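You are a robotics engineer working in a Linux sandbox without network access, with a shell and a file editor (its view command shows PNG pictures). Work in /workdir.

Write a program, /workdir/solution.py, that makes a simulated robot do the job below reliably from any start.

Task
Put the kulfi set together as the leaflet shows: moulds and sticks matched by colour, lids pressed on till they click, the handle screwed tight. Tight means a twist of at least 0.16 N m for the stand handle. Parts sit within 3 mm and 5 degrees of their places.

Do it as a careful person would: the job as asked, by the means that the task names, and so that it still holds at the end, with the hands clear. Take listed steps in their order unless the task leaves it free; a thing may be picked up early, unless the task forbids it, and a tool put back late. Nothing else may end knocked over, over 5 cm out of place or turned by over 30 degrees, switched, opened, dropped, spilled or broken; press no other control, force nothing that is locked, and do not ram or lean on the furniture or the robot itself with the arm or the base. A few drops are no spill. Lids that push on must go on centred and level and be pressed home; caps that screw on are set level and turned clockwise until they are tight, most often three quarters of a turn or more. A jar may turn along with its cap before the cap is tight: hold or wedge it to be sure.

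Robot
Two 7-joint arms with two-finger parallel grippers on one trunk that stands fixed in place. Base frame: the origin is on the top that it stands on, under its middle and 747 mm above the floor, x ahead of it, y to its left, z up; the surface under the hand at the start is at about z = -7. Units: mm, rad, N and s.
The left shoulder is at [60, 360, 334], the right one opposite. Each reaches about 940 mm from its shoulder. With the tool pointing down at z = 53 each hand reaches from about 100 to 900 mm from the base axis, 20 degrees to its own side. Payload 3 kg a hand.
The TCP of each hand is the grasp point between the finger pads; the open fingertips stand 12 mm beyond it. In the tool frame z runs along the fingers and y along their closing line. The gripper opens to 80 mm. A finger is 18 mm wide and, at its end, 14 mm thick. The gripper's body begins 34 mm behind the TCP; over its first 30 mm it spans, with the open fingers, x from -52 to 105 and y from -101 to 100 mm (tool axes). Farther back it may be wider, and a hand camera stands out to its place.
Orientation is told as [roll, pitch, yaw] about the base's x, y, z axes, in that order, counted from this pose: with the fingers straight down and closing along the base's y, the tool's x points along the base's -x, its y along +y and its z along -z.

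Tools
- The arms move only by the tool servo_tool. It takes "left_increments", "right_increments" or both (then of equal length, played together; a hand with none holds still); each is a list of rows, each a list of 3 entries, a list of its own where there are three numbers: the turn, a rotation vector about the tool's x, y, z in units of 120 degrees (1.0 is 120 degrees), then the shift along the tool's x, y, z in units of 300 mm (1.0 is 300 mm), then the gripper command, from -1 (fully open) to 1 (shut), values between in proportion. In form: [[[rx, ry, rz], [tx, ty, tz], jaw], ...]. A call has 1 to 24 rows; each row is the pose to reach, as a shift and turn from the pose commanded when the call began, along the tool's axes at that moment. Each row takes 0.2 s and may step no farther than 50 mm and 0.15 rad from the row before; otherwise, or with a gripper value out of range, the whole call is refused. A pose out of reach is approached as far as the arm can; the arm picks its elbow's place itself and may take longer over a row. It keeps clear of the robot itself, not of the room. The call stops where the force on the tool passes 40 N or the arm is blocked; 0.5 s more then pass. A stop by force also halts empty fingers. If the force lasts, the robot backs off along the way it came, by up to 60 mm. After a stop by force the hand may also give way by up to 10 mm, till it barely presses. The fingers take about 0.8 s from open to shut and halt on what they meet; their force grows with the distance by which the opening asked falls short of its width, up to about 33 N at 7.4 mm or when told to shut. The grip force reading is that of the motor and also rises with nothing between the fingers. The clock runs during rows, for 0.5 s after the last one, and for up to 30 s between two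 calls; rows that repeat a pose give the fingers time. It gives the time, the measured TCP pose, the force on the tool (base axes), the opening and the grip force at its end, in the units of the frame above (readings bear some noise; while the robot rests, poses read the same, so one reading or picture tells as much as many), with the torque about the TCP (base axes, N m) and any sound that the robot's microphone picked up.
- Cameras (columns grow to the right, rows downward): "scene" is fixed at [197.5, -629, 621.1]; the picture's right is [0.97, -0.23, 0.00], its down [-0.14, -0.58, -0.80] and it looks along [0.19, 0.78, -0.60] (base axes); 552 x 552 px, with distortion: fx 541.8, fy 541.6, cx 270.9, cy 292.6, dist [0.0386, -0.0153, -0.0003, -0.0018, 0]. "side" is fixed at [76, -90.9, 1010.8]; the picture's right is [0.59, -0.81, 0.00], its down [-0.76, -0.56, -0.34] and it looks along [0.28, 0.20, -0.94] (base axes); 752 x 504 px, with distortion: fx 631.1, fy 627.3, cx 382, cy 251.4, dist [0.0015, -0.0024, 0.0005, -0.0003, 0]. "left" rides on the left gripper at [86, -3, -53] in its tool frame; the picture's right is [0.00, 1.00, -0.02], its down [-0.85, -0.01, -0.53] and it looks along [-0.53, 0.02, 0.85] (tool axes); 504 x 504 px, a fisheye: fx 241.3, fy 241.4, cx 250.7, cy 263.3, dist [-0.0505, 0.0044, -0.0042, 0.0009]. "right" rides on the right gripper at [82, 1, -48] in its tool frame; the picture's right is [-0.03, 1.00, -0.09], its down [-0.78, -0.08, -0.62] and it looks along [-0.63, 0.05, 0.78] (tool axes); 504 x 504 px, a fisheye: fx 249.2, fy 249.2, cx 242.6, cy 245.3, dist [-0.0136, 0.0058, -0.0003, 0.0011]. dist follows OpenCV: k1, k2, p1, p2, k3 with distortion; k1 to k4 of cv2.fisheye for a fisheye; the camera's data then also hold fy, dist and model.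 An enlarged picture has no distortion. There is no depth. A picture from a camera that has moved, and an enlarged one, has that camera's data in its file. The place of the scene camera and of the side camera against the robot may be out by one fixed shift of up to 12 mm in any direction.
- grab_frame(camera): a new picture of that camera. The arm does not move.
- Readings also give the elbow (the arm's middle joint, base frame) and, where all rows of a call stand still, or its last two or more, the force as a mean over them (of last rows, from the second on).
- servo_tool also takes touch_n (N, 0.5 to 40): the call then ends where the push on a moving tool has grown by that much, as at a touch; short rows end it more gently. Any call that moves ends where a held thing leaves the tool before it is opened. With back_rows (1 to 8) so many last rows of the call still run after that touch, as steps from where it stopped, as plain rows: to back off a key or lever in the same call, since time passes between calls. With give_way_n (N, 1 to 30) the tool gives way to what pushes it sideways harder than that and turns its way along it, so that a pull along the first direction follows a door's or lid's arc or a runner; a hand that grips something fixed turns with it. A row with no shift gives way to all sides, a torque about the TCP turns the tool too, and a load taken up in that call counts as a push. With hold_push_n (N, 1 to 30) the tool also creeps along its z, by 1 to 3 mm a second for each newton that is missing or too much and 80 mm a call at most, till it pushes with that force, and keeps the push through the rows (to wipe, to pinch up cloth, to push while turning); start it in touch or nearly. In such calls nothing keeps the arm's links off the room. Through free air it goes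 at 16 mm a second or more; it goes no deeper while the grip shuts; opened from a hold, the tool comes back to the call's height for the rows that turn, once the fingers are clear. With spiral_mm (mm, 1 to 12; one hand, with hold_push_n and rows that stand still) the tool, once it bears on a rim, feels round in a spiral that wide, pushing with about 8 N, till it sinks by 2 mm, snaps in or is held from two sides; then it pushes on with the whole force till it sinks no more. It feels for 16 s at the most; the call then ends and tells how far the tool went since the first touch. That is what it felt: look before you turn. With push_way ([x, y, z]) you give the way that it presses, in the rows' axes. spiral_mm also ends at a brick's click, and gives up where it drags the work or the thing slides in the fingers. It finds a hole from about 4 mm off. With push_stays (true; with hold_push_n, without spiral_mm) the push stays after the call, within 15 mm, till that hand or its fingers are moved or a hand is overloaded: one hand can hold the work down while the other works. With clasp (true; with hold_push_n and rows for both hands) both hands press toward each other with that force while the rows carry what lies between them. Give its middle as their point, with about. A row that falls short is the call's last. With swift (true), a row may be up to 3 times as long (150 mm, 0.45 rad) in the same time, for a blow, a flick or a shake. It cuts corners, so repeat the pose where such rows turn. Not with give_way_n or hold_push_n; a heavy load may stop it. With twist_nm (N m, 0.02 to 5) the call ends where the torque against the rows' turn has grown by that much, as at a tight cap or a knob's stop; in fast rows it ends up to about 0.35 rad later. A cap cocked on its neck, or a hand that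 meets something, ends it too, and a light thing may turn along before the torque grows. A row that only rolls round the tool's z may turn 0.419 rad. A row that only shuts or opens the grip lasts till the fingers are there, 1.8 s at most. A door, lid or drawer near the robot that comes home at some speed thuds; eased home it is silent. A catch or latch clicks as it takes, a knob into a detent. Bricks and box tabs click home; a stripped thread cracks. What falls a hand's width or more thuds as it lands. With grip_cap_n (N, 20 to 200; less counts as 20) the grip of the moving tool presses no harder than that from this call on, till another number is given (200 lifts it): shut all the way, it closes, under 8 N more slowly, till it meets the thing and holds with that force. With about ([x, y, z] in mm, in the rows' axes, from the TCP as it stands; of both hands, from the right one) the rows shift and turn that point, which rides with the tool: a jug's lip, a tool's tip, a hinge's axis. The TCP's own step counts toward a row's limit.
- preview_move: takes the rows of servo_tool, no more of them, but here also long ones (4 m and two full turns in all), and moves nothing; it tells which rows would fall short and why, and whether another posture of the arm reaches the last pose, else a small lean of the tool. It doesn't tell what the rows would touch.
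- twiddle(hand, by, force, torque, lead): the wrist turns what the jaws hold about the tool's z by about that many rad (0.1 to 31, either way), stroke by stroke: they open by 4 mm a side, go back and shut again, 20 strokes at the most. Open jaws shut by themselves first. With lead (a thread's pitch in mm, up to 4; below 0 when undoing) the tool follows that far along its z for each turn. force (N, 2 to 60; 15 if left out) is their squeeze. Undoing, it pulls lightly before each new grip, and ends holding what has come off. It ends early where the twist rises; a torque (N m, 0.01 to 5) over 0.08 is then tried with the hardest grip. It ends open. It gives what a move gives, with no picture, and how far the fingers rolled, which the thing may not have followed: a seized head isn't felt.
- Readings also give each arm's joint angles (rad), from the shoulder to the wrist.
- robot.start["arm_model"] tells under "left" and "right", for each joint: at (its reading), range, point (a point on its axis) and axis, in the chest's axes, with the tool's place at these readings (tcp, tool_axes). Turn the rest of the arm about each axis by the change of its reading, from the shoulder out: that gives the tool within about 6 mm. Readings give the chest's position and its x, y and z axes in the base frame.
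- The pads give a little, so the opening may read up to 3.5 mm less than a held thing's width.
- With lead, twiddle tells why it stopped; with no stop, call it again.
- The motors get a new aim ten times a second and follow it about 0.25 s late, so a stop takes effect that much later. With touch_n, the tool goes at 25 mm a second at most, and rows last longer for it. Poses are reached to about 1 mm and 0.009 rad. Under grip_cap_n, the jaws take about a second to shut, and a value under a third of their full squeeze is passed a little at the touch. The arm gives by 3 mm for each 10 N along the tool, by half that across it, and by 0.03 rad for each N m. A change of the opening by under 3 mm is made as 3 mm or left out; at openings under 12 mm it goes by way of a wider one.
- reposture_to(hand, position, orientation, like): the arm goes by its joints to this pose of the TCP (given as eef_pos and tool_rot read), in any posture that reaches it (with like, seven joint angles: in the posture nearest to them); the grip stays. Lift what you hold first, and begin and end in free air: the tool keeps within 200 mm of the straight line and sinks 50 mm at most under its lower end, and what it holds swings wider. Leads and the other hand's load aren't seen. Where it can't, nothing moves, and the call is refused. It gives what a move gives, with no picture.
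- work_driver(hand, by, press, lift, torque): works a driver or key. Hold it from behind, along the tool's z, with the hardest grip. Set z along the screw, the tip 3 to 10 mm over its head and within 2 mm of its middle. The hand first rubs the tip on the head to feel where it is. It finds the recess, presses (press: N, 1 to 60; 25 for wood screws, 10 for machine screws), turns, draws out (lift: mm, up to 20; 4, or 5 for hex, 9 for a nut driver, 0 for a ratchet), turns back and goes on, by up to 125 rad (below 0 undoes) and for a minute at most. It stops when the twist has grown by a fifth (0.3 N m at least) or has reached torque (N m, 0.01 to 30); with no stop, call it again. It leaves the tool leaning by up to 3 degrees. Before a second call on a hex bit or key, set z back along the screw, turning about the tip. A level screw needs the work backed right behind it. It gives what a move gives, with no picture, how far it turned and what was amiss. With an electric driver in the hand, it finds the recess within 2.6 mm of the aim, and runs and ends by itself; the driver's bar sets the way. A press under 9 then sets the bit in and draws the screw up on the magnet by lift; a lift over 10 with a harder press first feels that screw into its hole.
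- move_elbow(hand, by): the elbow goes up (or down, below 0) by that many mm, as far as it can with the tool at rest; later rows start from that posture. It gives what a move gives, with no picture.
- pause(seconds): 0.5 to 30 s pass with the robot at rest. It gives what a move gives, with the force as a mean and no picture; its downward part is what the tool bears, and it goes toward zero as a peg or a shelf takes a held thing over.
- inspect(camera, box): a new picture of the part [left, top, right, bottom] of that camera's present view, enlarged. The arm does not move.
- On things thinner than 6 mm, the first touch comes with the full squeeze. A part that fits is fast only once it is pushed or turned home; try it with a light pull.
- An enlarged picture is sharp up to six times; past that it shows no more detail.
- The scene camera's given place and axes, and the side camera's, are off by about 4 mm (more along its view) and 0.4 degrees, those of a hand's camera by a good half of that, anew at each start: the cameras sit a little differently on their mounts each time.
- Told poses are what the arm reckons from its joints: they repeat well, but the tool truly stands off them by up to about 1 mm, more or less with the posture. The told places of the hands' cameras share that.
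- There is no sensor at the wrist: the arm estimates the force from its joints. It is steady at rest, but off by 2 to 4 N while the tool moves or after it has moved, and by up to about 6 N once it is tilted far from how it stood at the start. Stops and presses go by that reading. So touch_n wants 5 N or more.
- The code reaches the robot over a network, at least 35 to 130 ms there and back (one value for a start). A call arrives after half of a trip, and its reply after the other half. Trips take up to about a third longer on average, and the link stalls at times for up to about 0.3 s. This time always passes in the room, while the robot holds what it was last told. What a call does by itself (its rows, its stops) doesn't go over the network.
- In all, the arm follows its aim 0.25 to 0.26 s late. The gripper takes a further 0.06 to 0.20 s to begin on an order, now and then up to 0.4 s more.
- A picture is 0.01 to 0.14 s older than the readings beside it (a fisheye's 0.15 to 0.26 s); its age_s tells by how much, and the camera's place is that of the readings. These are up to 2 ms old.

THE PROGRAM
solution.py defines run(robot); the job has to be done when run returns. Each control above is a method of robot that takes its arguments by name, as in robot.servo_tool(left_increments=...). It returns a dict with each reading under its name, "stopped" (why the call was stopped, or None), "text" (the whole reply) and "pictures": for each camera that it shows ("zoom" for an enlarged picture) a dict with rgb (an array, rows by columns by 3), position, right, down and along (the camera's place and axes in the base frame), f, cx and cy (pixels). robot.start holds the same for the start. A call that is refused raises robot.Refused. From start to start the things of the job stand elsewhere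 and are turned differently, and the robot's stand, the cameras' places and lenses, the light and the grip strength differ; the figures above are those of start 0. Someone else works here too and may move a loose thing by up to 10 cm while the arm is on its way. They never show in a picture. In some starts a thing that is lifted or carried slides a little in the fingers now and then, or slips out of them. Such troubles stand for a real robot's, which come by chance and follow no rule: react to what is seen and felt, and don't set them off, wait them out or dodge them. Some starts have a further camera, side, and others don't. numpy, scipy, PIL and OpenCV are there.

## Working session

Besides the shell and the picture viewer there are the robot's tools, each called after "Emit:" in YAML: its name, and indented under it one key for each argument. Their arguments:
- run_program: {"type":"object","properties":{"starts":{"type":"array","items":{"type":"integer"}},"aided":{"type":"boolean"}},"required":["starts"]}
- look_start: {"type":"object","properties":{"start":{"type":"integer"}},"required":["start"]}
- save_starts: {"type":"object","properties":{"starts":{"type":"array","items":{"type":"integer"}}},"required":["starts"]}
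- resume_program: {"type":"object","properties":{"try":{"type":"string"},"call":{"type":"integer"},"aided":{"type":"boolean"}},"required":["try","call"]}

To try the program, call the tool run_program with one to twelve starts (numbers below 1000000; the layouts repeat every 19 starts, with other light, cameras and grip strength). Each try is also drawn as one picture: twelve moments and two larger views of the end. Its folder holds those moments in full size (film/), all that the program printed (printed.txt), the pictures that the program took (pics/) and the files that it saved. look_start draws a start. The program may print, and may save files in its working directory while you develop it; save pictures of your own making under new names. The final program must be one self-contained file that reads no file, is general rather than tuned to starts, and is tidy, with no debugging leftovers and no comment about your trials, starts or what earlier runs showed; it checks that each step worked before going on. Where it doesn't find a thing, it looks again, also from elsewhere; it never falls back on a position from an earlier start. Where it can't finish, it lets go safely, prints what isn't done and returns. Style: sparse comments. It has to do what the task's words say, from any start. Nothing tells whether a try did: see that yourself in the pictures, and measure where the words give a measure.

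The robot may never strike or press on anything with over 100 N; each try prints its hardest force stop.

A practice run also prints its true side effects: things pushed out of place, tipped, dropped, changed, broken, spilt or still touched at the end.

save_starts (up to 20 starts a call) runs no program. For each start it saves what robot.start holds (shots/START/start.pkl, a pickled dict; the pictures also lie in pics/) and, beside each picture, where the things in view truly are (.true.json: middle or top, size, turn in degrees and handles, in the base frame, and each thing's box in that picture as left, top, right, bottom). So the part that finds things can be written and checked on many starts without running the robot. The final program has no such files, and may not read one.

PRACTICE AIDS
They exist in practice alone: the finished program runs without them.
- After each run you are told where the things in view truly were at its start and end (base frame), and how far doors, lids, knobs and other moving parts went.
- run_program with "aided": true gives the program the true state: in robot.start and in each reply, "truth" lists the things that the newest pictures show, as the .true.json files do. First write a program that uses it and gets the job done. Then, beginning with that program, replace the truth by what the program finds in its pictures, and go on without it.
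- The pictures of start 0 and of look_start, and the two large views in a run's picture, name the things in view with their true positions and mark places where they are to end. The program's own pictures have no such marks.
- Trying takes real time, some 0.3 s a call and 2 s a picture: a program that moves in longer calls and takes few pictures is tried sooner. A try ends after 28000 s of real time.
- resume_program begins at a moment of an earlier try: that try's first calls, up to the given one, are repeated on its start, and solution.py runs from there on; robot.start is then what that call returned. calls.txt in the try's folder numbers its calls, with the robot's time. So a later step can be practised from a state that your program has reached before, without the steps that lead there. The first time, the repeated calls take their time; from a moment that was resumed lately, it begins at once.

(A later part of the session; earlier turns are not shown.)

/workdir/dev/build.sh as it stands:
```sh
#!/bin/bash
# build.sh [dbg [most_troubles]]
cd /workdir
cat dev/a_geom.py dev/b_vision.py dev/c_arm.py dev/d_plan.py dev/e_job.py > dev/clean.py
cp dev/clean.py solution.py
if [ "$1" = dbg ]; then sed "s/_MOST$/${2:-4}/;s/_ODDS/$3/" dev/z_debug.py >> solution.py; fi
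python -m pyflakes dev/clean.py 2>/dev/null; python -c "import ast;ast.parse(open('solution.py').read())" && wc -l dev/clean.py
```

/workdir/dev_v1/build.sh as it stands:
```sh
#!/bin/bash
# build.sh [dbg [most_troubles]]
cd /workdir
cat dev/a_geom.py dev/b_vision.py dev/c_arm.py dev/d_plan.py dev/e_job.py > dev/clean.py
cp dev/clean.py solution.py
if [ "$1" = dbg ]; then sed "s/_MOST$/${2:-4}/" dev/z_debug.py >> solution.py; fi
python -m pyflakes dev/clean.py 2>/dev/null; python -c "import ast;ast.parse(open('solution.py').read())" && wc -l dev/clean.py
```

View /workdir/my/a.png

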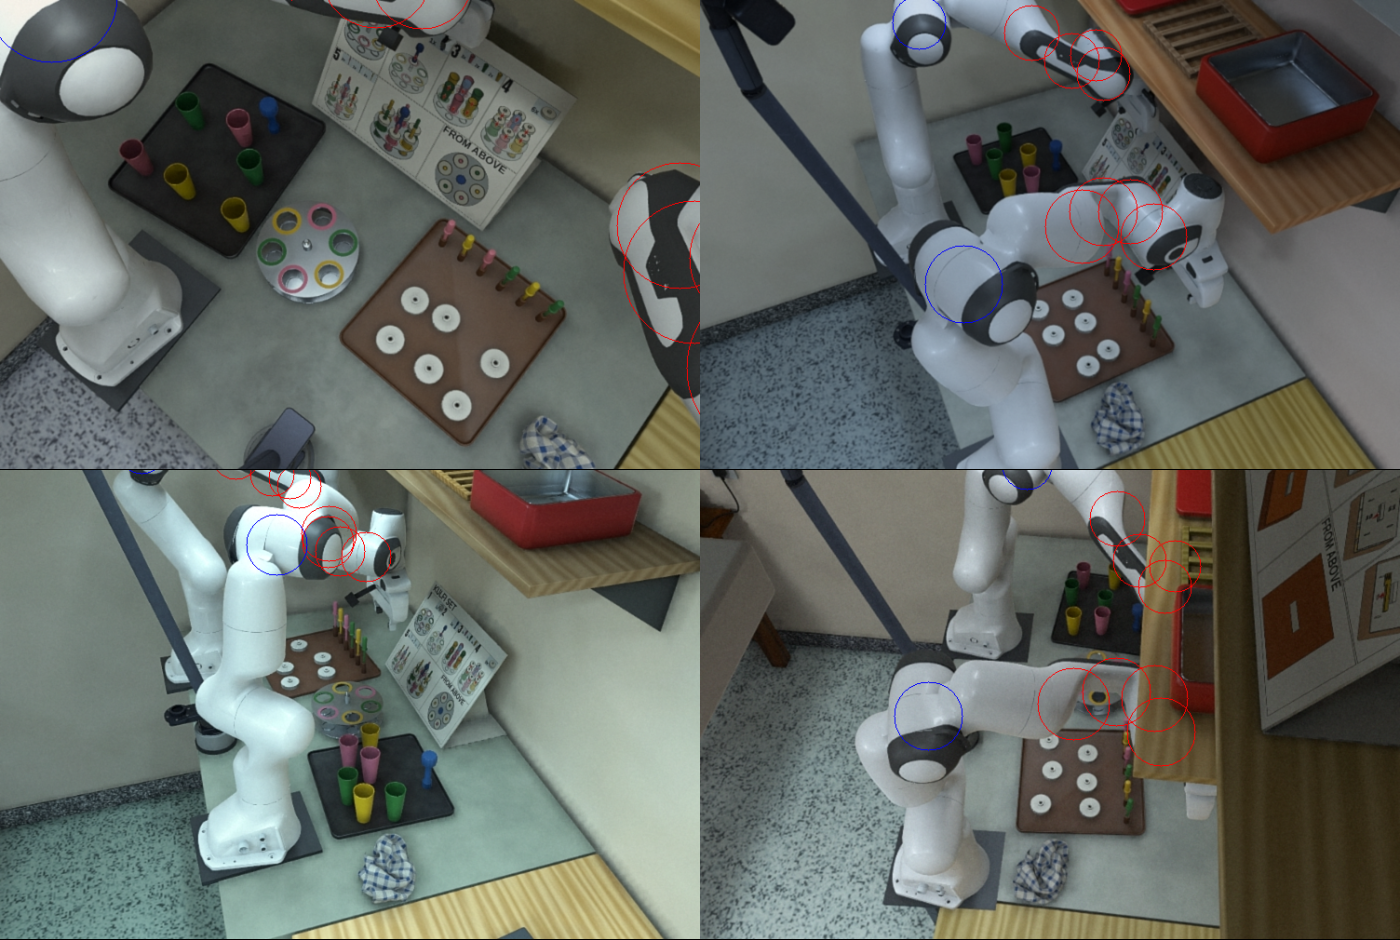

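```bash
cd /workdir && ls && wc -l dev/*.py && grep -n "def \|^class " dev/d_plan.py dev/c_arm.py dev/e_job.py
```

```text
dev
dev_bak10
dev_bak11
dev_bak5
dev_bak6
dev_bak7
dev_bak8
dev_bak9
dev_v1
final_v1.py
final_v2.py
my
pics
runs
shots
solution.py
start0
   285 dev/a_geom.py
   501 dev/b_vision.py
   240 dev/c_arm.py
  2067 dev/clean.py
     9 dev/cs.py
   288 dev/d_plan.py
   753 dev/e_job.py
    12 dev/ed.py
    21 dev/el.py
    14 dev/el2.py
     9 dev/ex.py
    14 dev/hb0.py
    10 dev/hb1.py
    14 dev/hb2.py
     9 dev/hb3.py
    18 dev/hbl.py
    22 dev/hs0.py
    17 dev/hs1.py
    26 dev/hs2.py
    16 dev/hs3.py
    10 dev/hs4.py
     9 dev/hs5.py
    17 dev/hs6.py
    11 dev/hs7.py
    28 dev/hz.py
    25 dev/kin.py
    11 dev/lf.py
    23 dev/lf2.py
    51 dev/lib0.py
    44 dev/mc.py
    12 dev/mcv.py
    24 dev/mcw.py
    14 dev/mem.py
    19 dev/mo.py
    19 dev/ms.py
    14 dev/ms2.py
    15 dev/oa.py
    13 dev/ov.py
    25 dev/r1.py
    15 dev/r2.py
    19 dev/r3.py
    20 dev/r4.py
     7 dev/r5.py
    44 dev/rec.py
    25 dev/rect.py
    58 dev/rp.py
    12 dev/rs.py
    37 dev/shape.py
    17 dev/sheet.py
    13 dev/sl.py
    36 dev/sq.py
    10 dev/sq2.py
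    30 dev/st.py
    12 dev/sv.py
    31 dev/t1.py
     7 dev/t10.py
    14 dev/t11.py
    14 dev/t12.py
    12 dev/t13.py
     6 dev/t14.py
    10 dev/t15.py
     8 dev/t16.py
    10 dev/t2.py
    31 dev/t3.py
    24 dev/t4.py
    15 dev/t5.py
    12 dev/t6.py
    20 dev/t7.py
    47 dev/t8.py
    20 dev/t9.py
    13 dev/tr.py
    16 dev/tw.py
    12 dev/tw2.py
    16 dev/wall.py
    29 dev/why.py
   127 dev/z_debug.py
  5578 total
dev/d_plan.py:19:def side_grip(part, site, lean, slant=0.0):
dev/d_plan.py:30:def grips(part):
dev/d_plan.py:41:def grip_poses(part, grip, spins):
dev/d_plan.py:48:def easier_pose(arm, part, spin):
dev/d_plan.py:55:class Relief:
dev/d_plan.py:68:    def __init__(self, middle, far, ledges, bodies, free_to=0.0):
dev/d_plan.py:72:    def layer(self, beside, above):
dev/d_plan.py:89:    def cells(self, points):
dev/d_plan.py:93:    def overreach(self, points):
dev/d_plan.py:98:    def backdrop(self, points):
dev/d_plan.py:102:    def admits(self, points):
dev/d_plan.py:107:    def leeway(self, points):
dev/d_plan.py:112:    def headroom(self, points):
dev/d_plan.py:117:    def wrist_room(self, balls):
dev/d_plan.py:122:    def penalty(self, fingers, rest):
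dev/d_plan.py:134:class Planner:
dev/d_plan.py:141:    def __init__(self, arms, relief, failures):
dev/d_plan.py:145:    def free_arms(self):
dev/d_plan.py:149:    def relief_round(self, part):
dev/d_plan.py:158:    def rate(self, arm, places, axes, opening, relief, cost):
dev/d_plan.py:179:    def weigh(self, arm, part, grip, relief):
dev/d_plan.py:188:    def options(self, part, pairs):
dev/d_plan.py:196:    def transfer(self, part, goals):
dev/d_plan.py:212:    def pick_ups(self, part):
dev/d_plan.py:218:    def stroke(self, arm, part, places, axes, strokes, cost):
dev/d_plan.py:226:    def slides(self, part):
dev/d_plan.py:235:    def shoves(self, part):
dev/d_plan.py:249:    def drags(self, part):
dev/d_plan.py:263:    def relocation(self, kind, shift):
dev/d_plan.py:278:    def extended(self, goals, stopovers):
dev/d_plan.py:283:    def delivery(self, arm, goals):
dev/c_arm.py:1:class Chain:
dev/c_arm.py:4:    def __init__(self, model, chest):
dev/c_arm.py:12:    def forward(self, joints):
dev/c_arm.py:23:    def inverse(self, places, axes):
dev/c_arm.py:46:    def wrist_points(self, joints):
dev/c_arm.py:53:def picture_pose(picture):
dev/c_arm.py:58:class Arm:
dev/c_arm.py:61:    def __init__(self, robot, side):
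dev/c_arm.py:76:    def read(self, reply):
dev/c_arm.py:82:    def call(self, control, **arguments):
dev/c_arm.py:94:    def surface(self, opening):
dev/c_arm.py:105:    def reach(self, places, axes):
dev/c_arm.py:115:    def carried(self, pose=None, as_taken=False):
dev/c_arm.py:120:    def attach(self, part, pose):
dev/c_arm.py:125:    def bulk(self, axes):
dev/c_arm.py:132:    def send(self, poses, **options):
dev/c_arm.py:142:    def line(self, place, axes, step=40.0):
dev/c_arm.py:147:    def follow(self, poses):
dev/c_arm.py:163:    def back_away(self, path):
dev/c_arm.py:168:    def move(self, place, axes=None, step=40.0):
dev/c_arm.py:171:    def feel(self, place, force=8.0, gentle=0.0):
dev/c_arm.py:189:    def sink(self, place):
dev/c_arm.py:195:    def twist(self):
dev/c_arm.py:199:    def untwist(self):
dev/c_arm.py:206:    def twiddle(self, angle, torque):
dev/c_arm.py:210:    def set_jaws(self, opening):
dev/c_arm.py:214:    def view(self, picture):
dev/c_arm.py:220:    def settle(self):
dev/c_arm.py:223:    def look(self):
dev/c_arm.py:230:    def zoom(self, thing, margin=7):
dev/e_job.py:1:class Bench:
dev/e_job.py:4:    def __init__(self, robot):
dev/e_job.py:14:    def bodies(self):
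dev/e_job.py:19:    def relief(self, without=()):
dev/e_job.py:22:    def travel(self, arm, place, axes):
dev/e_job.py:48:    def park(self, arm):
dev/e_job.py:53:    def bring(self, arm, place, axes):
dev/e_job.py:62:    def overview(self, arm):
dev/e_job.py:69:    def bounds(self):
dev/e_job.py:72:    def spot_stand(self, views):
dev/e_job.py:87:    def find_stand(self):
dev/e_job.py:98:    def mark_out(self):
dev/e_job.py:106:    def vantage_poses(self, arm, point, count):
dev/e_job.py:125:    def calibrate(self):
dev/e_job.py:147:    def wanted(self):
dev/e_job.py:153:    def survey(self):
dev/e_job.py:167:    def spot_parts(self, views, sure):
dev/e_job.py:187:    def note_socket(self, part):
dev/e_job.py:193:    def examine(self, guess):
dev/e_job.py:215:    def book(self, part):
dev/e_job.py:228:    def locate(self, arm, part, error, lean=0.003):
dev/e_job.py:246:    def locate_stand(self, arm, view, error):
dev/e_job.py:253:    def locate_held(self, arm):
dev/e_job.py:277:class Job(Bench):
dev/e_job.py:284:    def __init__(self, robot):
dev/e_job.py:289:    def planner(self, without=()):
dev/e_job.py:292:    def free_spots(self, part):
dev/e_job.py:312:    def goal_sets(self, planner, part):
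dev/e_job.py:326:    def best_transfer(self, planner, parts):
dev/e_job.py:336:    def best_shove(self, planner, part):
dev/e_job.py:354:    def best_removal(self, planner, part):
dev/e_job.py:368:    def elbow_room(self, places):
dev/e_job.py:371:    def stand_shifts(self):
dev/e_job.py:393:    def best_relocation(self, planner, parts):
dev/e_job.py:405:    def choose(self, kind):
dev/e_job.py:425:    def fetch(self, plan):
dev/e_job.py:432:        def aim(error):
dev/e_job.py:468:    def lift(self, arm, part):
dev/e_job.py:478:    def remove(self, plan):
dev/e_job.py:483:    def rearrange(self, plan):
dev/e_job.py:493:    def shove(self, arm, plan):
dev/e_job.py:502:    def drag(self, arm, plan):
dev/e_job.py:512:    def carry_stand(self, arm, plan):
dev/e_job.py:528:    def hand_over(self, giver):
dev/e_job.py:553:    def deliver(self, arm):
dev/e_job.py:577:    def align(self, arm, goal):
dev/e_job.py:584:    def release(self, arm):
dev/e_job.py:591:    def set_down(self, arm, spot):
dev/e_job.py:604:    def depth(self, part):
dev/e_job.py:608:    def target(self, arm, kind, ring):
dev/e_job.py:616:    def fit_in(self, arm, ring):
dev/e_job.py:630:    def push_home(self, arm, place):
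dev/e_job.py:649:    def finish(self, arm, ring):
dev/e_job.py:663:    def screw_tight(self, arm):
dev/e_job.py:683:    def assemble(self):
dev/e_job.py:699:    def put_aside(self, arm):
dev/e_job.py:709:    def let_go(self, arm):
dev/e_job.py:717:    def leave(self):
dev/e_job.py:727:    def run(self):
dev/e_job.py:752:def run(robot):
```

```bash
cd /workdir && dev/build.sh && sed -n 1,125p dev/e_job.py && sed -n 1,112p dev/c_arm.py && sed -n 190,210p dev/c_arm.py && sed -n 55,133p dev/d_plan.py
```

```text
2067 dev/clean.py
class Bench:
    """What is known of the table, and the ways to get about on it and to look at it."""

    def __init__(self, robot):
        self.arms = left, right = Arm(robot, "left"), Arm(robot, "right")
        left.other, right.other = right, left
        self.parked = set()
        self.stand = self.background = None
        self.middle, self.far = np.array([300.0, 0.0, 0.0]), 445.0
        self.loose, self.unsure, self.mistakes, self.sockets, self.views = [], [], [], [], []
        self.ledges = np.zeros(Relief.SHAPE, bool)
        self.secured, self.failures = set(), []

    def bodies(self):
        if not self.views:
            return [Body("unknown", None, 1, self.middle)]
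        return self.stand.solids() + self.loose + self.sockets

    def relief(self, without=()):
        return Relief(self.middle, self.far, self.ledges, [body for body in self.bodies() if body not in without])

    def travel(self, arm, place, axes):
        """Takes the hand up and over everything, to the pose or to the lowest safe place above it."""
        relief = self.relief()
        points = arm.bulk(axes)
        ceiling = self.middle[2] + relief.CEILING
        place = place + UP * np.clip(relief.headroom(place + points @ axes.T), 0, ceiling - place[2])
        change = arm.chain.inverse(place[None], axes[None])[0][0] - arm.joints
        joints = arm.joints + np.outer(np.linspace(0, 1, 41), change)
        places, turns = arm.chain.forward(joints)[:2]
        safe = places[:, 2] + np.maximum(relief.headroom(places[:, None] + points @ turns.swapaxes(1, 2)),
                                         30 - relief.wrist_room(arm.chain.wrist_points(joints)))
        pace = max(np.linalg.norm(np.diff(places, axis=0), axis=1).max() / 36,
                   np.linalg.norm(rotvec(turns[1:] @ turns[:-1].swapaxes(1, 2)), axis=1).max() / 0.13)
        first, last = np.clip([arm.place[2], place[2]], safe.max(), ceiling)
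        shares = eased(int(1.5 * (40 * pace + abs(last - first) / 100)) + 2)
        joints = arm.joints + np.outer(shares, change)
        places, turns = arm.chain.forward(joints)[:2]
        front = np.maximum(places[:, 0] + (turns[:, 0] @ points.T).max(1),
                           arm.chain.wrist_points(joints)[..., 0].max(1) + relief.WRIST - 20)
        places[:, 0] -= np.maximum(front - max(relief.DEPTH, front[0], front[-1]), 0)
        places[:, 2] = first + shares * (last - first)
        self.parked.discard(arm)
        arm.follow(arm.line(np.r_[arm.place[:2], first], arm.axes, 30))
        arm.follow(list(zip(places, turns)))
        arm.move(place, axes, 30)

    def park(self, arm):
        if arm not in self.parked:
            self.travel(arm, arm.rest_place, TOOL_DOWN)
            self.parked.add(arm)

    def bring(self, arm, place, axes):
        self.park(arm.other)
        for ahead, aside in ((460, 250), (500, 130), (480, 10)):
            if arm.twist() > (0.7 if arm.held else 0.6):
                self.travel(arm, np.array([ahead, aside * arm.outward, 320.0]), TOOL_DOWN)
                with suppress(Refusal):
                    arm.untwist()
        self.travel(arm, np.array(place, float), axes)

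    def overview(self, arm):
        if not arm.held and arm.opening < 80:
            arm.set_jaws(80)
        view = arm.look()
        view.mask_hand([arm.carried(view.tool)] if arm.held else [])
        return view

    def bounds(self):
        return (10 if self.background else 110, self.middle[0] + 300), (self.middle[1] - 600, self.middle[1] + 600)

    def spot_stand(self, views):
        """Finds the stand in these pictures. Tells whether it did."""
        moves = freedom([3, 3, 0 if self.stand else 10], [0, 0, 0.04])
        fits = [fit_outline([view], guess, moves) for view in views
                for guess in (search_stand(view, self.bounds(), self.stand), self.stand) if guess]
        fits = [fit for fit in fits if fit[1] > 0.6 and sorted(fit[0].colours) == sorted(2 * RING_COLOURS)]
        if fits:
            best = max(fits, key=QUALITY)[0]
            if self.stand:
                best = fit_outline(views, best, moves)[0]
            steps = np.rint(rotvec((self.stand or best).axes @ best.axes.T)[2] * 3 / np.pi) + np.arange(-1, 2)
            turned = [best.moved(0, UP * step * np.pi / 3, best.foot) for step in steps]
            self.stand = max(turned, key=lambda stand: colour_match(views, stand))
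        return bool(fits)

    def find_stand(self):
        self.stand = None
        for ahead, aside in ((420, 200), (480, 300), (380, 140)):
            views = []
            for arm in sorted(self.arms, key=lambda arm: arm.outward * arm.place[1]):
                self.travel(arm, np.array([ahead, arm.outward * aside, 280.0]), tool_axes(0, 0.35))
                views.append(self.overview(arm))
            if self.spot_stand(views):
                return
        raise Trouble("the stand is nowhere to be seen")

    def mark_out(self):
        """Lays the work area and the arms' rest places round the stand."""
        self.middle, self.far = self.stand.foot, self.stand.foot[0] + 145
        for arm, least in zip(self.arms, (350, 470)):
            x, y, _ = arm.chain.shoulder
            aside = arm.outward * max(arm.outward * self.middle[1] + 470, least)
            arm.rest_place = np.array([x + np.sqrt(420 ** 2 - min((aside - y) ** 2, 1.2e5)), aside, 300])

    def vantage_poses(self, arm, point, count):
        """Tool poses from which the camera sees the point in ways as different as can be."""
        yaw, pitch, distance = (v.ravel() for v in np.meshgrid(np.radians(np.arange(0, 360, 15)),
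                                                               [-0.15, 0.2, 0.45], [200, 300]))
        axes = np.array([tool_axes(*angles) for angles in zip(yaw, pitch)])
        places = point - distance[:, None] * (axes @ arm.eye_axes[:, 2]) - axes @ arm.eye
        points = places[:, None] + np.vstack(arm.surface(80)) @ axes.swapaxes(1, 2)
        relief = self.relief()
        places[:, 2] += np.maximum(relief.headroom(points), 0)
        joints, ease = arm.reach(places, axes)
        rows = np.flatnonzero((ease > 0.3) & relief.admits(points) & (points[..., 0].max(1) < relief.far + 100))
        if len(rows) < count:
            return []
        traits = np.c_[axes.reshape(-1, 9), 3 * pitch, distance / 80][rows]
        chosen = [0]
        while len(chosen) < count:
            chosen.append(np.linalg.norm(traits[:, None] - traits[chosen], axis=2).min(1).argmax())
        return [(places[row], axes[row]) for row in sorted(rows[chosen], key=lambda row: joints[row, 6])]

    def calibrate(self):
class Chain:
    """An arm's joints. It tells which poses the arm reaches with its elbow up."""

    def __init__(self, model, chest):
        self.home = np.array(model["at"])
        self.low, self.high = np.array(model["range"]).T
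        self.points, self.lines = np.array(model["point"]) + chest, unit(np.array(model["axis"]))
        self.tcp, self.tool = np.array(model["tcp"]) + chest, np.array(model["tool_axes"]).T
        self.shoulder = self.points[0]
        self.neutral = np.array([0, 0.1, 0, 2.2, 0, 0.9, (self.low[6] + self.high[6]) / 2])

    def forward(self, joints):
        """Tool places and axes, and the joints' points and lines, for rows of joint angles."""
        rotation, shift = np.tile(np.eye(3), (len(joints), 1, 1)), np.zeros((len(joints), 3))
        points, lines = [], []
        for point, line, angles in zip(self.points, self.lines, (joints - self.home).T):
            points.append(rotation @ point + shift)
            lines.append(rotation @ line)
            rotation = rotation @ turn(np.outer(angles, line))
            shift = points[-1] - rotation @ point
        return rotation @ self.tcp + shift, rotation @ self.tool, np.stack(points, 1), np.stack(lines, 1)

    def inverse(self, places, axes):
        """Joint angles for the poses, and the ease of each: below 0 is out of reach, 1 is far from all limits."""
        centring = np.array([0, 0, 40, 0, 10, 0])
        aim = places - 200 * axes[:, :, 2] - self.shoulder
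        joints = np.tile(self.neutral, (len(places), 1))
        joints[:, 0] = self.lines[0, 2] * np.arctan2(aim[:, 1], aim[:, 0])
        for _ in range(14):
            place, tool, points, lines = self.forward(joints)
            miss = np.c_[places - place, 200 * (axes - tool)[:, :, 2]]
            slopes = np.dstack([np.cross(lines, place[:, None] - points),
                                200 * np.cross(lines, tool[:, None, :, 2])])[:, :6]
            pull = slopes @ miss[..., None] - (centring * joints[:, :6])[..., None]
            step = np.linalg.solve(slopes @ slopes.swapaxes(1, 2) + np.diag(centring + 5), pull)[..., 0]
            joints[:, :6] += step / np.maximum(np.abs(step).max(1, keepdims=True) / 0.4, 1)
        rest = tool.swapaxes(1, 2) @ axes
        joints[:, 6] += np.arctan2(rest[:, 1, 0], rest[:, 0, 0]) * np.sign(self.lines[6] @ self.tool[:, 2])
        wrist = np.linalg.norm(points[:, 5] - self.shoulder, axis=1)
        spare = np.minimum(joints - self.low, self.high - joints)
        ease = np.min([(wrist - 224) / 40, (680 - wrist) / 50, (joints[:, 5] + 0.2) / 0.3, (joints[:, 1] + 0.95) / 0.2,
                       (0.7 - np.abs(joints[:, 2])) / 0.3, (1.4 - np.abs(joints[:, 4])) / 0.5,
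                       (spare[:, [0, 1, 6]].min(1) - 0.3) / 0.4], axis=0)
        return joints, np.where(np.linalg.norm(miss, axis=1) < 1, np.minimum(ease, 1), -1)

    def wrist_points(self, joints):
        """The middles of balls that hold the wrist's housings and the forearm's end."""
        _, _, points, lines = self.forward(joints)
        offsets = self.lines[0, 2] * np.array([[0, 0], [0, 70], [-80, 65], [-170, 20]])
        return points[:, 5:6] + offsets @ lines[:, 4:6]


def picture_pose(picture):
    axes = np.c_[picture["right"], picture["down"], picture["along"]]
    return np.array(picture["position"], float), turn(rotvec(axes))


class Arm:
    """One arm with its gripper and camera. `place` and `axes` follow the pose that is commanded."""

    def __init__(self, robot, side):
        self.robot, self.side = robot, side
        self.chain = Chain(robot.start["arm_model"][side], np.array(robot.start["chest position"]))
        self.outward = np.sign(self.chain.shoulder[1])
        self.read(robot.start)
        self.place, self.axes = self.measured
        self.opening = 80.0
        self.held = self.as_taken = self.grip = self.other = None
        self.rest_place = self.chain.shoulder + 480 * X
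        self.clicked = False
        self.lens = robot.start["pictures"][side]
        position, axes = picture_pose(self.lens)
        self.eye, self.eye_axes = self.axes.T @ (position - self.place), self.axes.T @ axes
        self.eye_error, self.greys = np.zeros(6), []

    def read(self, reply):
        self.reply = reply
        self.measured = (np.array(reply[self.side + "_eef_pos"], float),
                         Rotation.from_euler("xyz", reply[self.side + "_tool_rot"]).as_matrix() @ TOOL_DOWN)
        self.width, self.joints = reply[self.side + "_width"], np.array(reply[self.side + "_joint angles"])

    def call(self, control, **arguments):
        try:
            self.read(getattr(self.robot, control)(**arguments))
        except self.robot.Refused as refusal:
            raise Refusal(f"{control} was refused: {refusal}") from refusal
        self.clicked |= "snap" in self.reply["text"]
        if self.held and self.width < self.grip.width / 2:
            lost, self.held = self.held, None
            self.place, self.axes = self.measured
            raise Trouble(f"the {lost} slipped out of the fingers")

    @lru_cache(maxsize=None)
    def surface(self, opening):
        """Points on the fingers and on the rest of the hand, in the tool frame."""
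        boxes = hand_boxes(opening)
        fingers = [box_points(low, high, 6) for low, high in boxes[:8]]
        rest = [box_points(low, high, 11) for low, high in boxes[8:]]
        housing = self.eye - 12 * self.eye_axes[:, 2]
        rest.append(housing + box_points(np.full(3, -14.0), np.full(3, 14.0), 7) @ self.eye_axes.T)
        rest += [box_points(point - 7, point + 7, 14) for point in np.linspace([30, 0, -92], housing, 7)]
        rest += [circle(-UP * back, UP, 50, 20)[0] for back in range(130, 261, 26)]
        return np.vstack(fingers), np.vstack(rest)

    def reach(self, places, axes):
        """Joint angles and ease for the poses, with the other arm at its rest place."""
        joints, ease = self.chain.inverse(places, axes)
        other = np.linspace(self.other.chain.shoulder, self.other.rest_place, 3)
        for point, least in ((-207 * UP, [190, 190, 275]), (self.eye, [155, 120, 165]),
                             (100 * Y - 80 * UP, [140, 110, 160]), (-100 * Y - 80 * UP, [140, 110, 160])):
            away = np.linalg.norm(((places + axes @ point)[:, None] - other)[..., :2], axis=2)
            ease = np.minimum(ease, (away - least).min(1) / 30)
        """Goes down to a place in free air, if it is above it. Tells whether the way was clear."""
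        if self.place[2] > place[2] + 1:
            self.feel(place)
        return self.place[2] < place[2] + 9

    def twist(self):
        """How far the first and third joints have crept round against each other."""
        return min(abs(self.joints[2]), abs(self.joints[2] - self.joints[0]) / 2)

    def untwist(self):
        """Takes up the same pose with the elbow up."""
        joints = self.chain.inverse(self.place[None], self.axes[None])[0][0]
        self.call("reposture_to", hand=self.side, position=self.place.tolist(), like=joints.tolist(),
                  orientation=Rotation.from_matrix(self.axes @ TOOL_DOWN).as_euler("xyz").tolist())
        self.place, self.axes = self.measured

    def twiddle(self, angle, torque):
        self.call("twiddle", hand=self.side, by=angle, force=20, torque=torque, lead=THREAD_LEAD * np.sign(angle))
        (self.place, self.axes), self.opening = self.measured, self.width

    def set_jaws(self, opening):
class Relief:
    """Height maps, in 1 mm cells, of the things on the table.

    The work area lies round `middle`. The leaflet begins at x = `far`, or behind `free_to` if that is farther.
    `ledges` marks the cells in which an edge shows on the table, such as a tray's rim.
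    """

    CORNER, SHAPE = np.array([0, -1000]), (800, 2000)
    MARGINS = (0.5, 1.8, 3, 5, 8, 13)
    PENALTIES = np.array([np.inf, 8, 4.5, 2.5, 1.2, 0.4, 0])
    HALF_WIDTH, DEPTH, CEILING, WRIST = 590, 660, 345, 78
    ROBOT = np.array([(60, 360, 115), (60, -360, 115), (0, 0, 85), (-1000, 0, 980)])

    def __init__(self, middle, far, ledges, bodies, free_to=0.0):
        self.middle, self.far, self.ledges, self.bodies, self.free_to = middle, far, ledges, bodies, free_to
        self.layers = {}

    def layer(self, beside, above):
        """The heights with a margin beside and above all things, which are drawn slice by slice."""
        if (beside, above) not in self.layers:
            slices = []
            for body in self.bodies:
                levels = np.union1d(body.levels, np.arange(0, body.height, 4))
                sine, bearing = np.hypot(*body.axis[:2]), np.degrees(np.arctan2(*body.axis[:2]))
                for level, radius in zip(levels, np.interp(levels, body.levels, body.radii)):
                    x, y, z = body.foot + level * body.axis - np.r_[self.CORNER, 0]
                    size = round(radius * abs(body.axis[2]) + 2 * sine + beside), round(radius + beside)
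                    slices.append((z + radius * sine + above, (round(y), round(x)), size, bearing))
            heights = np.full(self.SHAPE, self.middle[2] - 3, np.float32)
            for top, centre, size, bearing in sorted(slices):
                cv2.ellipse(heights, centre, size, bearing, 0, 360, float(top), -1)
            self.layers[beside, above] = heights.ravel().astype(np.float16)
        return self.layers[beside, above]

    def cells(self, points):
        x, y = np.moveaxis(np.rint(points[..., :2] - self.CORNER).astype(int), -1, 0)
        return np.ravel_multi_index((x, y), self.SHAPE, mode="clip")

    def overreach(self, points):
        """How far the points lie beyond the work area, which is deeper on either side of the leaflet."""
        deeper = np.interp(np.abs(points[..., 1] - self.middle[1]), [260, 310], [0, 100])
        return points[..., 0] - np.maximum(self.far + deeper, self.free_to)

    def backdrop(self, points):
        """A slope that lies over the leaflet, which leans back behind the stand."""
        return self.middle[2] + np.clip(self.overreach(points) / 0.4, 0, 260)

    def admits(self, points):
        """Whether each set of points keeps off the robot's columns and the walls."""
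        clear = [(np.hypot(points[..., 0] - x, points[..., 1] - y) > radius).all(-1) for x, y, radius in self.ROBOT]
        return np.all(clear, axis=0) & (self.leeway(points) > 0)

    def leeway(self, points):
        """How far each set of points keeps within the sides and the back of the room that the arms may use."""
        aside = np.abs(points[..., 1] - self.middle[1]).max(-1)
        return np.minimum(self.HALF_WIDTH - aside, self.DEPTH - points[..., 0].max(-1))

    def headroom(self, points):
        """How far each set of points has to rise to pass well over everything near it."""
        needed = np.maximum(self.layer(100, 15)[self.cells(points)], self.backdrop(points) + 15)
        return (needed - points[..., 2]).max(-1)

    def wrist_room(self, balls):
        """The height by which each set of the wrist's balls is clear."""
        below = np.maximum(self.layer(self.WRIST - 10, 0)[self.cells(balls)], self.backdrop(balls + 40 * X) + 10)
        return (balls[..., 2] - self.WRIST - below).min(-1)

    def penalty(self, fingers, rest):
        """The cost of the hand's nearness to things, for each of several poses."""
        points = np.concatenate([fingers, rest], axis=1)
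        cells, heights = self.cells(points), points[..., 2]
        kept = sum((self.layer(margin, margin)[cells] < heights).all(1) for margin in self.MARGINS)
        over_slope = np.where(self.overreach(points) > -20, heights - self.backdrop(points), np.inf).min(1)
        inside = (over_slope > -3) & (rest[..., 2].min(1) > self.middle[2] + 18) & self.admits(rest)
        on_ledge = (self.ledges.ravel()[cells] & (heights < self.middle[2] + TRAY_RIM)).sum(1)
        cost = self.PENALTIES[kept] + np.clip(1 - over_slope / 80, 0, 1) + np.minimum(on_ledge, 6)
        return np.where(inside, cost, np.inf)
```

```bash
cd /workdir && cat dev/el.py dev/el2.py dev/wall.py
```

```text
from t8 import *
import re
st=pickle.load(open('shots/17/start.pkl','rb')); J=Job(types.SimpleNamespace(start=st)); C=J.arms[0].chain
def track(q,place,axes,n=30):
    p0,a0=[v[0] for v in C.forward(q[None])[:2]]; s=rotvec(axes@a0.T); out=[]
    for t in np.r_[np.linspace(0,1,n),1,1]:
        p,a,pts,ln=[v[0] for v in C.forward(q[None])]
        Jm=np.c_[np.cross(ln,p-pts),200*ln].T
        q=q+np.linalg.pinv(Jm)@np.r_[p0+t*(place-p0)-p,200*rotvec(turn(t*s)@a0@a.T)]; out.append(pts[3,1])
    return q,max(out)
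if __name__=='__main__':
  np.set_printoptions(precision=2)
  for run in sorted(glob.glob('runs/*')):
    if int(run.split('start')[1])%19!=17 or not glob.glob(run+'/log.txt') or run<'runs/019': continue
    side=None;o=[]
    for l in open(run+'/log.txt'):
        if 'PLAN' in l: side=' left ' in l; k=l.split('PLAN')[1].split()[1]
        if side and 'width' in l and ' q ' in l:
            q=np.array(eval(l.split(' q ')[1])); p,a=[v[0] for v in C.forward(q[None])[:2]]
            q2,y=track(q,np.r_[p[:2],210 if k=='lid' else 280],a); o.append(f'{k[0]}{y:.0f}({q[0]-q[2]:.1f})')
    print(run[5:],*o)
from t8 import *
ims=[]
for s in (0,2,6,9,13,17):
    st=pickle.load(open(f'shots/{s}/start.pkl','rb')); J=Job(types.SimpleNamespace(start=st))
    if s==0:
        for a in J.arms: print(a.side,100*a.chain.lines[[0,3,4,5]])
    if 'side' not in st['pictures']: continue
    p=st['pictures']['side']; pos,ax=picture_pose(p); im=p['rgb'][...,::-1].copy()
    for a in J.arms:
        pts=a.chain.forward(a.joints[None])[2][0]
        for b,col,r in [(b,(0,0,255),60) for b in a.chain.wrist_points(a.joints[None])[0]]+[(pts[3],(255,0,0),55)]:
            c=(b-pos)@ax; cv2.circle(im,(int(p['cx']+p['f']*c[0]/c[2]),int(p['cy']+p['f']*c[1]/c[2])),int(abs(r*p['f']/c[2])),col,1)
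    ims.append(im)
cv2.imwrite('my/a.png',sheet(ims[:4],2,700,470))
import sys,pickle; sys.path.insert(0,'/workdir/dev')
from clean import *
tiles=[]
for s in range(19):
    st=pickle.load(open(f'/workdir/shots/{s}/start.pkl','rb'))
    p=st['pictures']['right']; c=Camera(p,*picture_pose(p))
    xs=np.arange(900,500,-2.); ys=np.arange(-200,-450,-2.)
    g=np.stack(np.broadcast_arrays(xs[:,None],ys[None],-4.),-1)
    im=np.ascontiguousarray(sample(p['rgb'],c.project(g)))
    im=np.clip(im*1.5,0,255).astype(np.uint8)
    for x in range(550,900,50):
        r=(900-x)//2; cv2.line(im,(0,r),(10,r),(255,0,0)); cv2.putText(im,str(x),(12,r+4),0,.35,(255,255,0))
    cv2.putText(im,str(s),(90,14),0,.5,(255,0,0)); tiles.append(im)
    print(s,st['left_eef_pos'],st['right_eef_pos'])
tiles.append(0*tiles[0])
cv2.imwrite('/workdir/my/a.png',np.vstack([np.hstack(tiles[:10]),np.hstack(tiles[10:])])[...,::-1])
```

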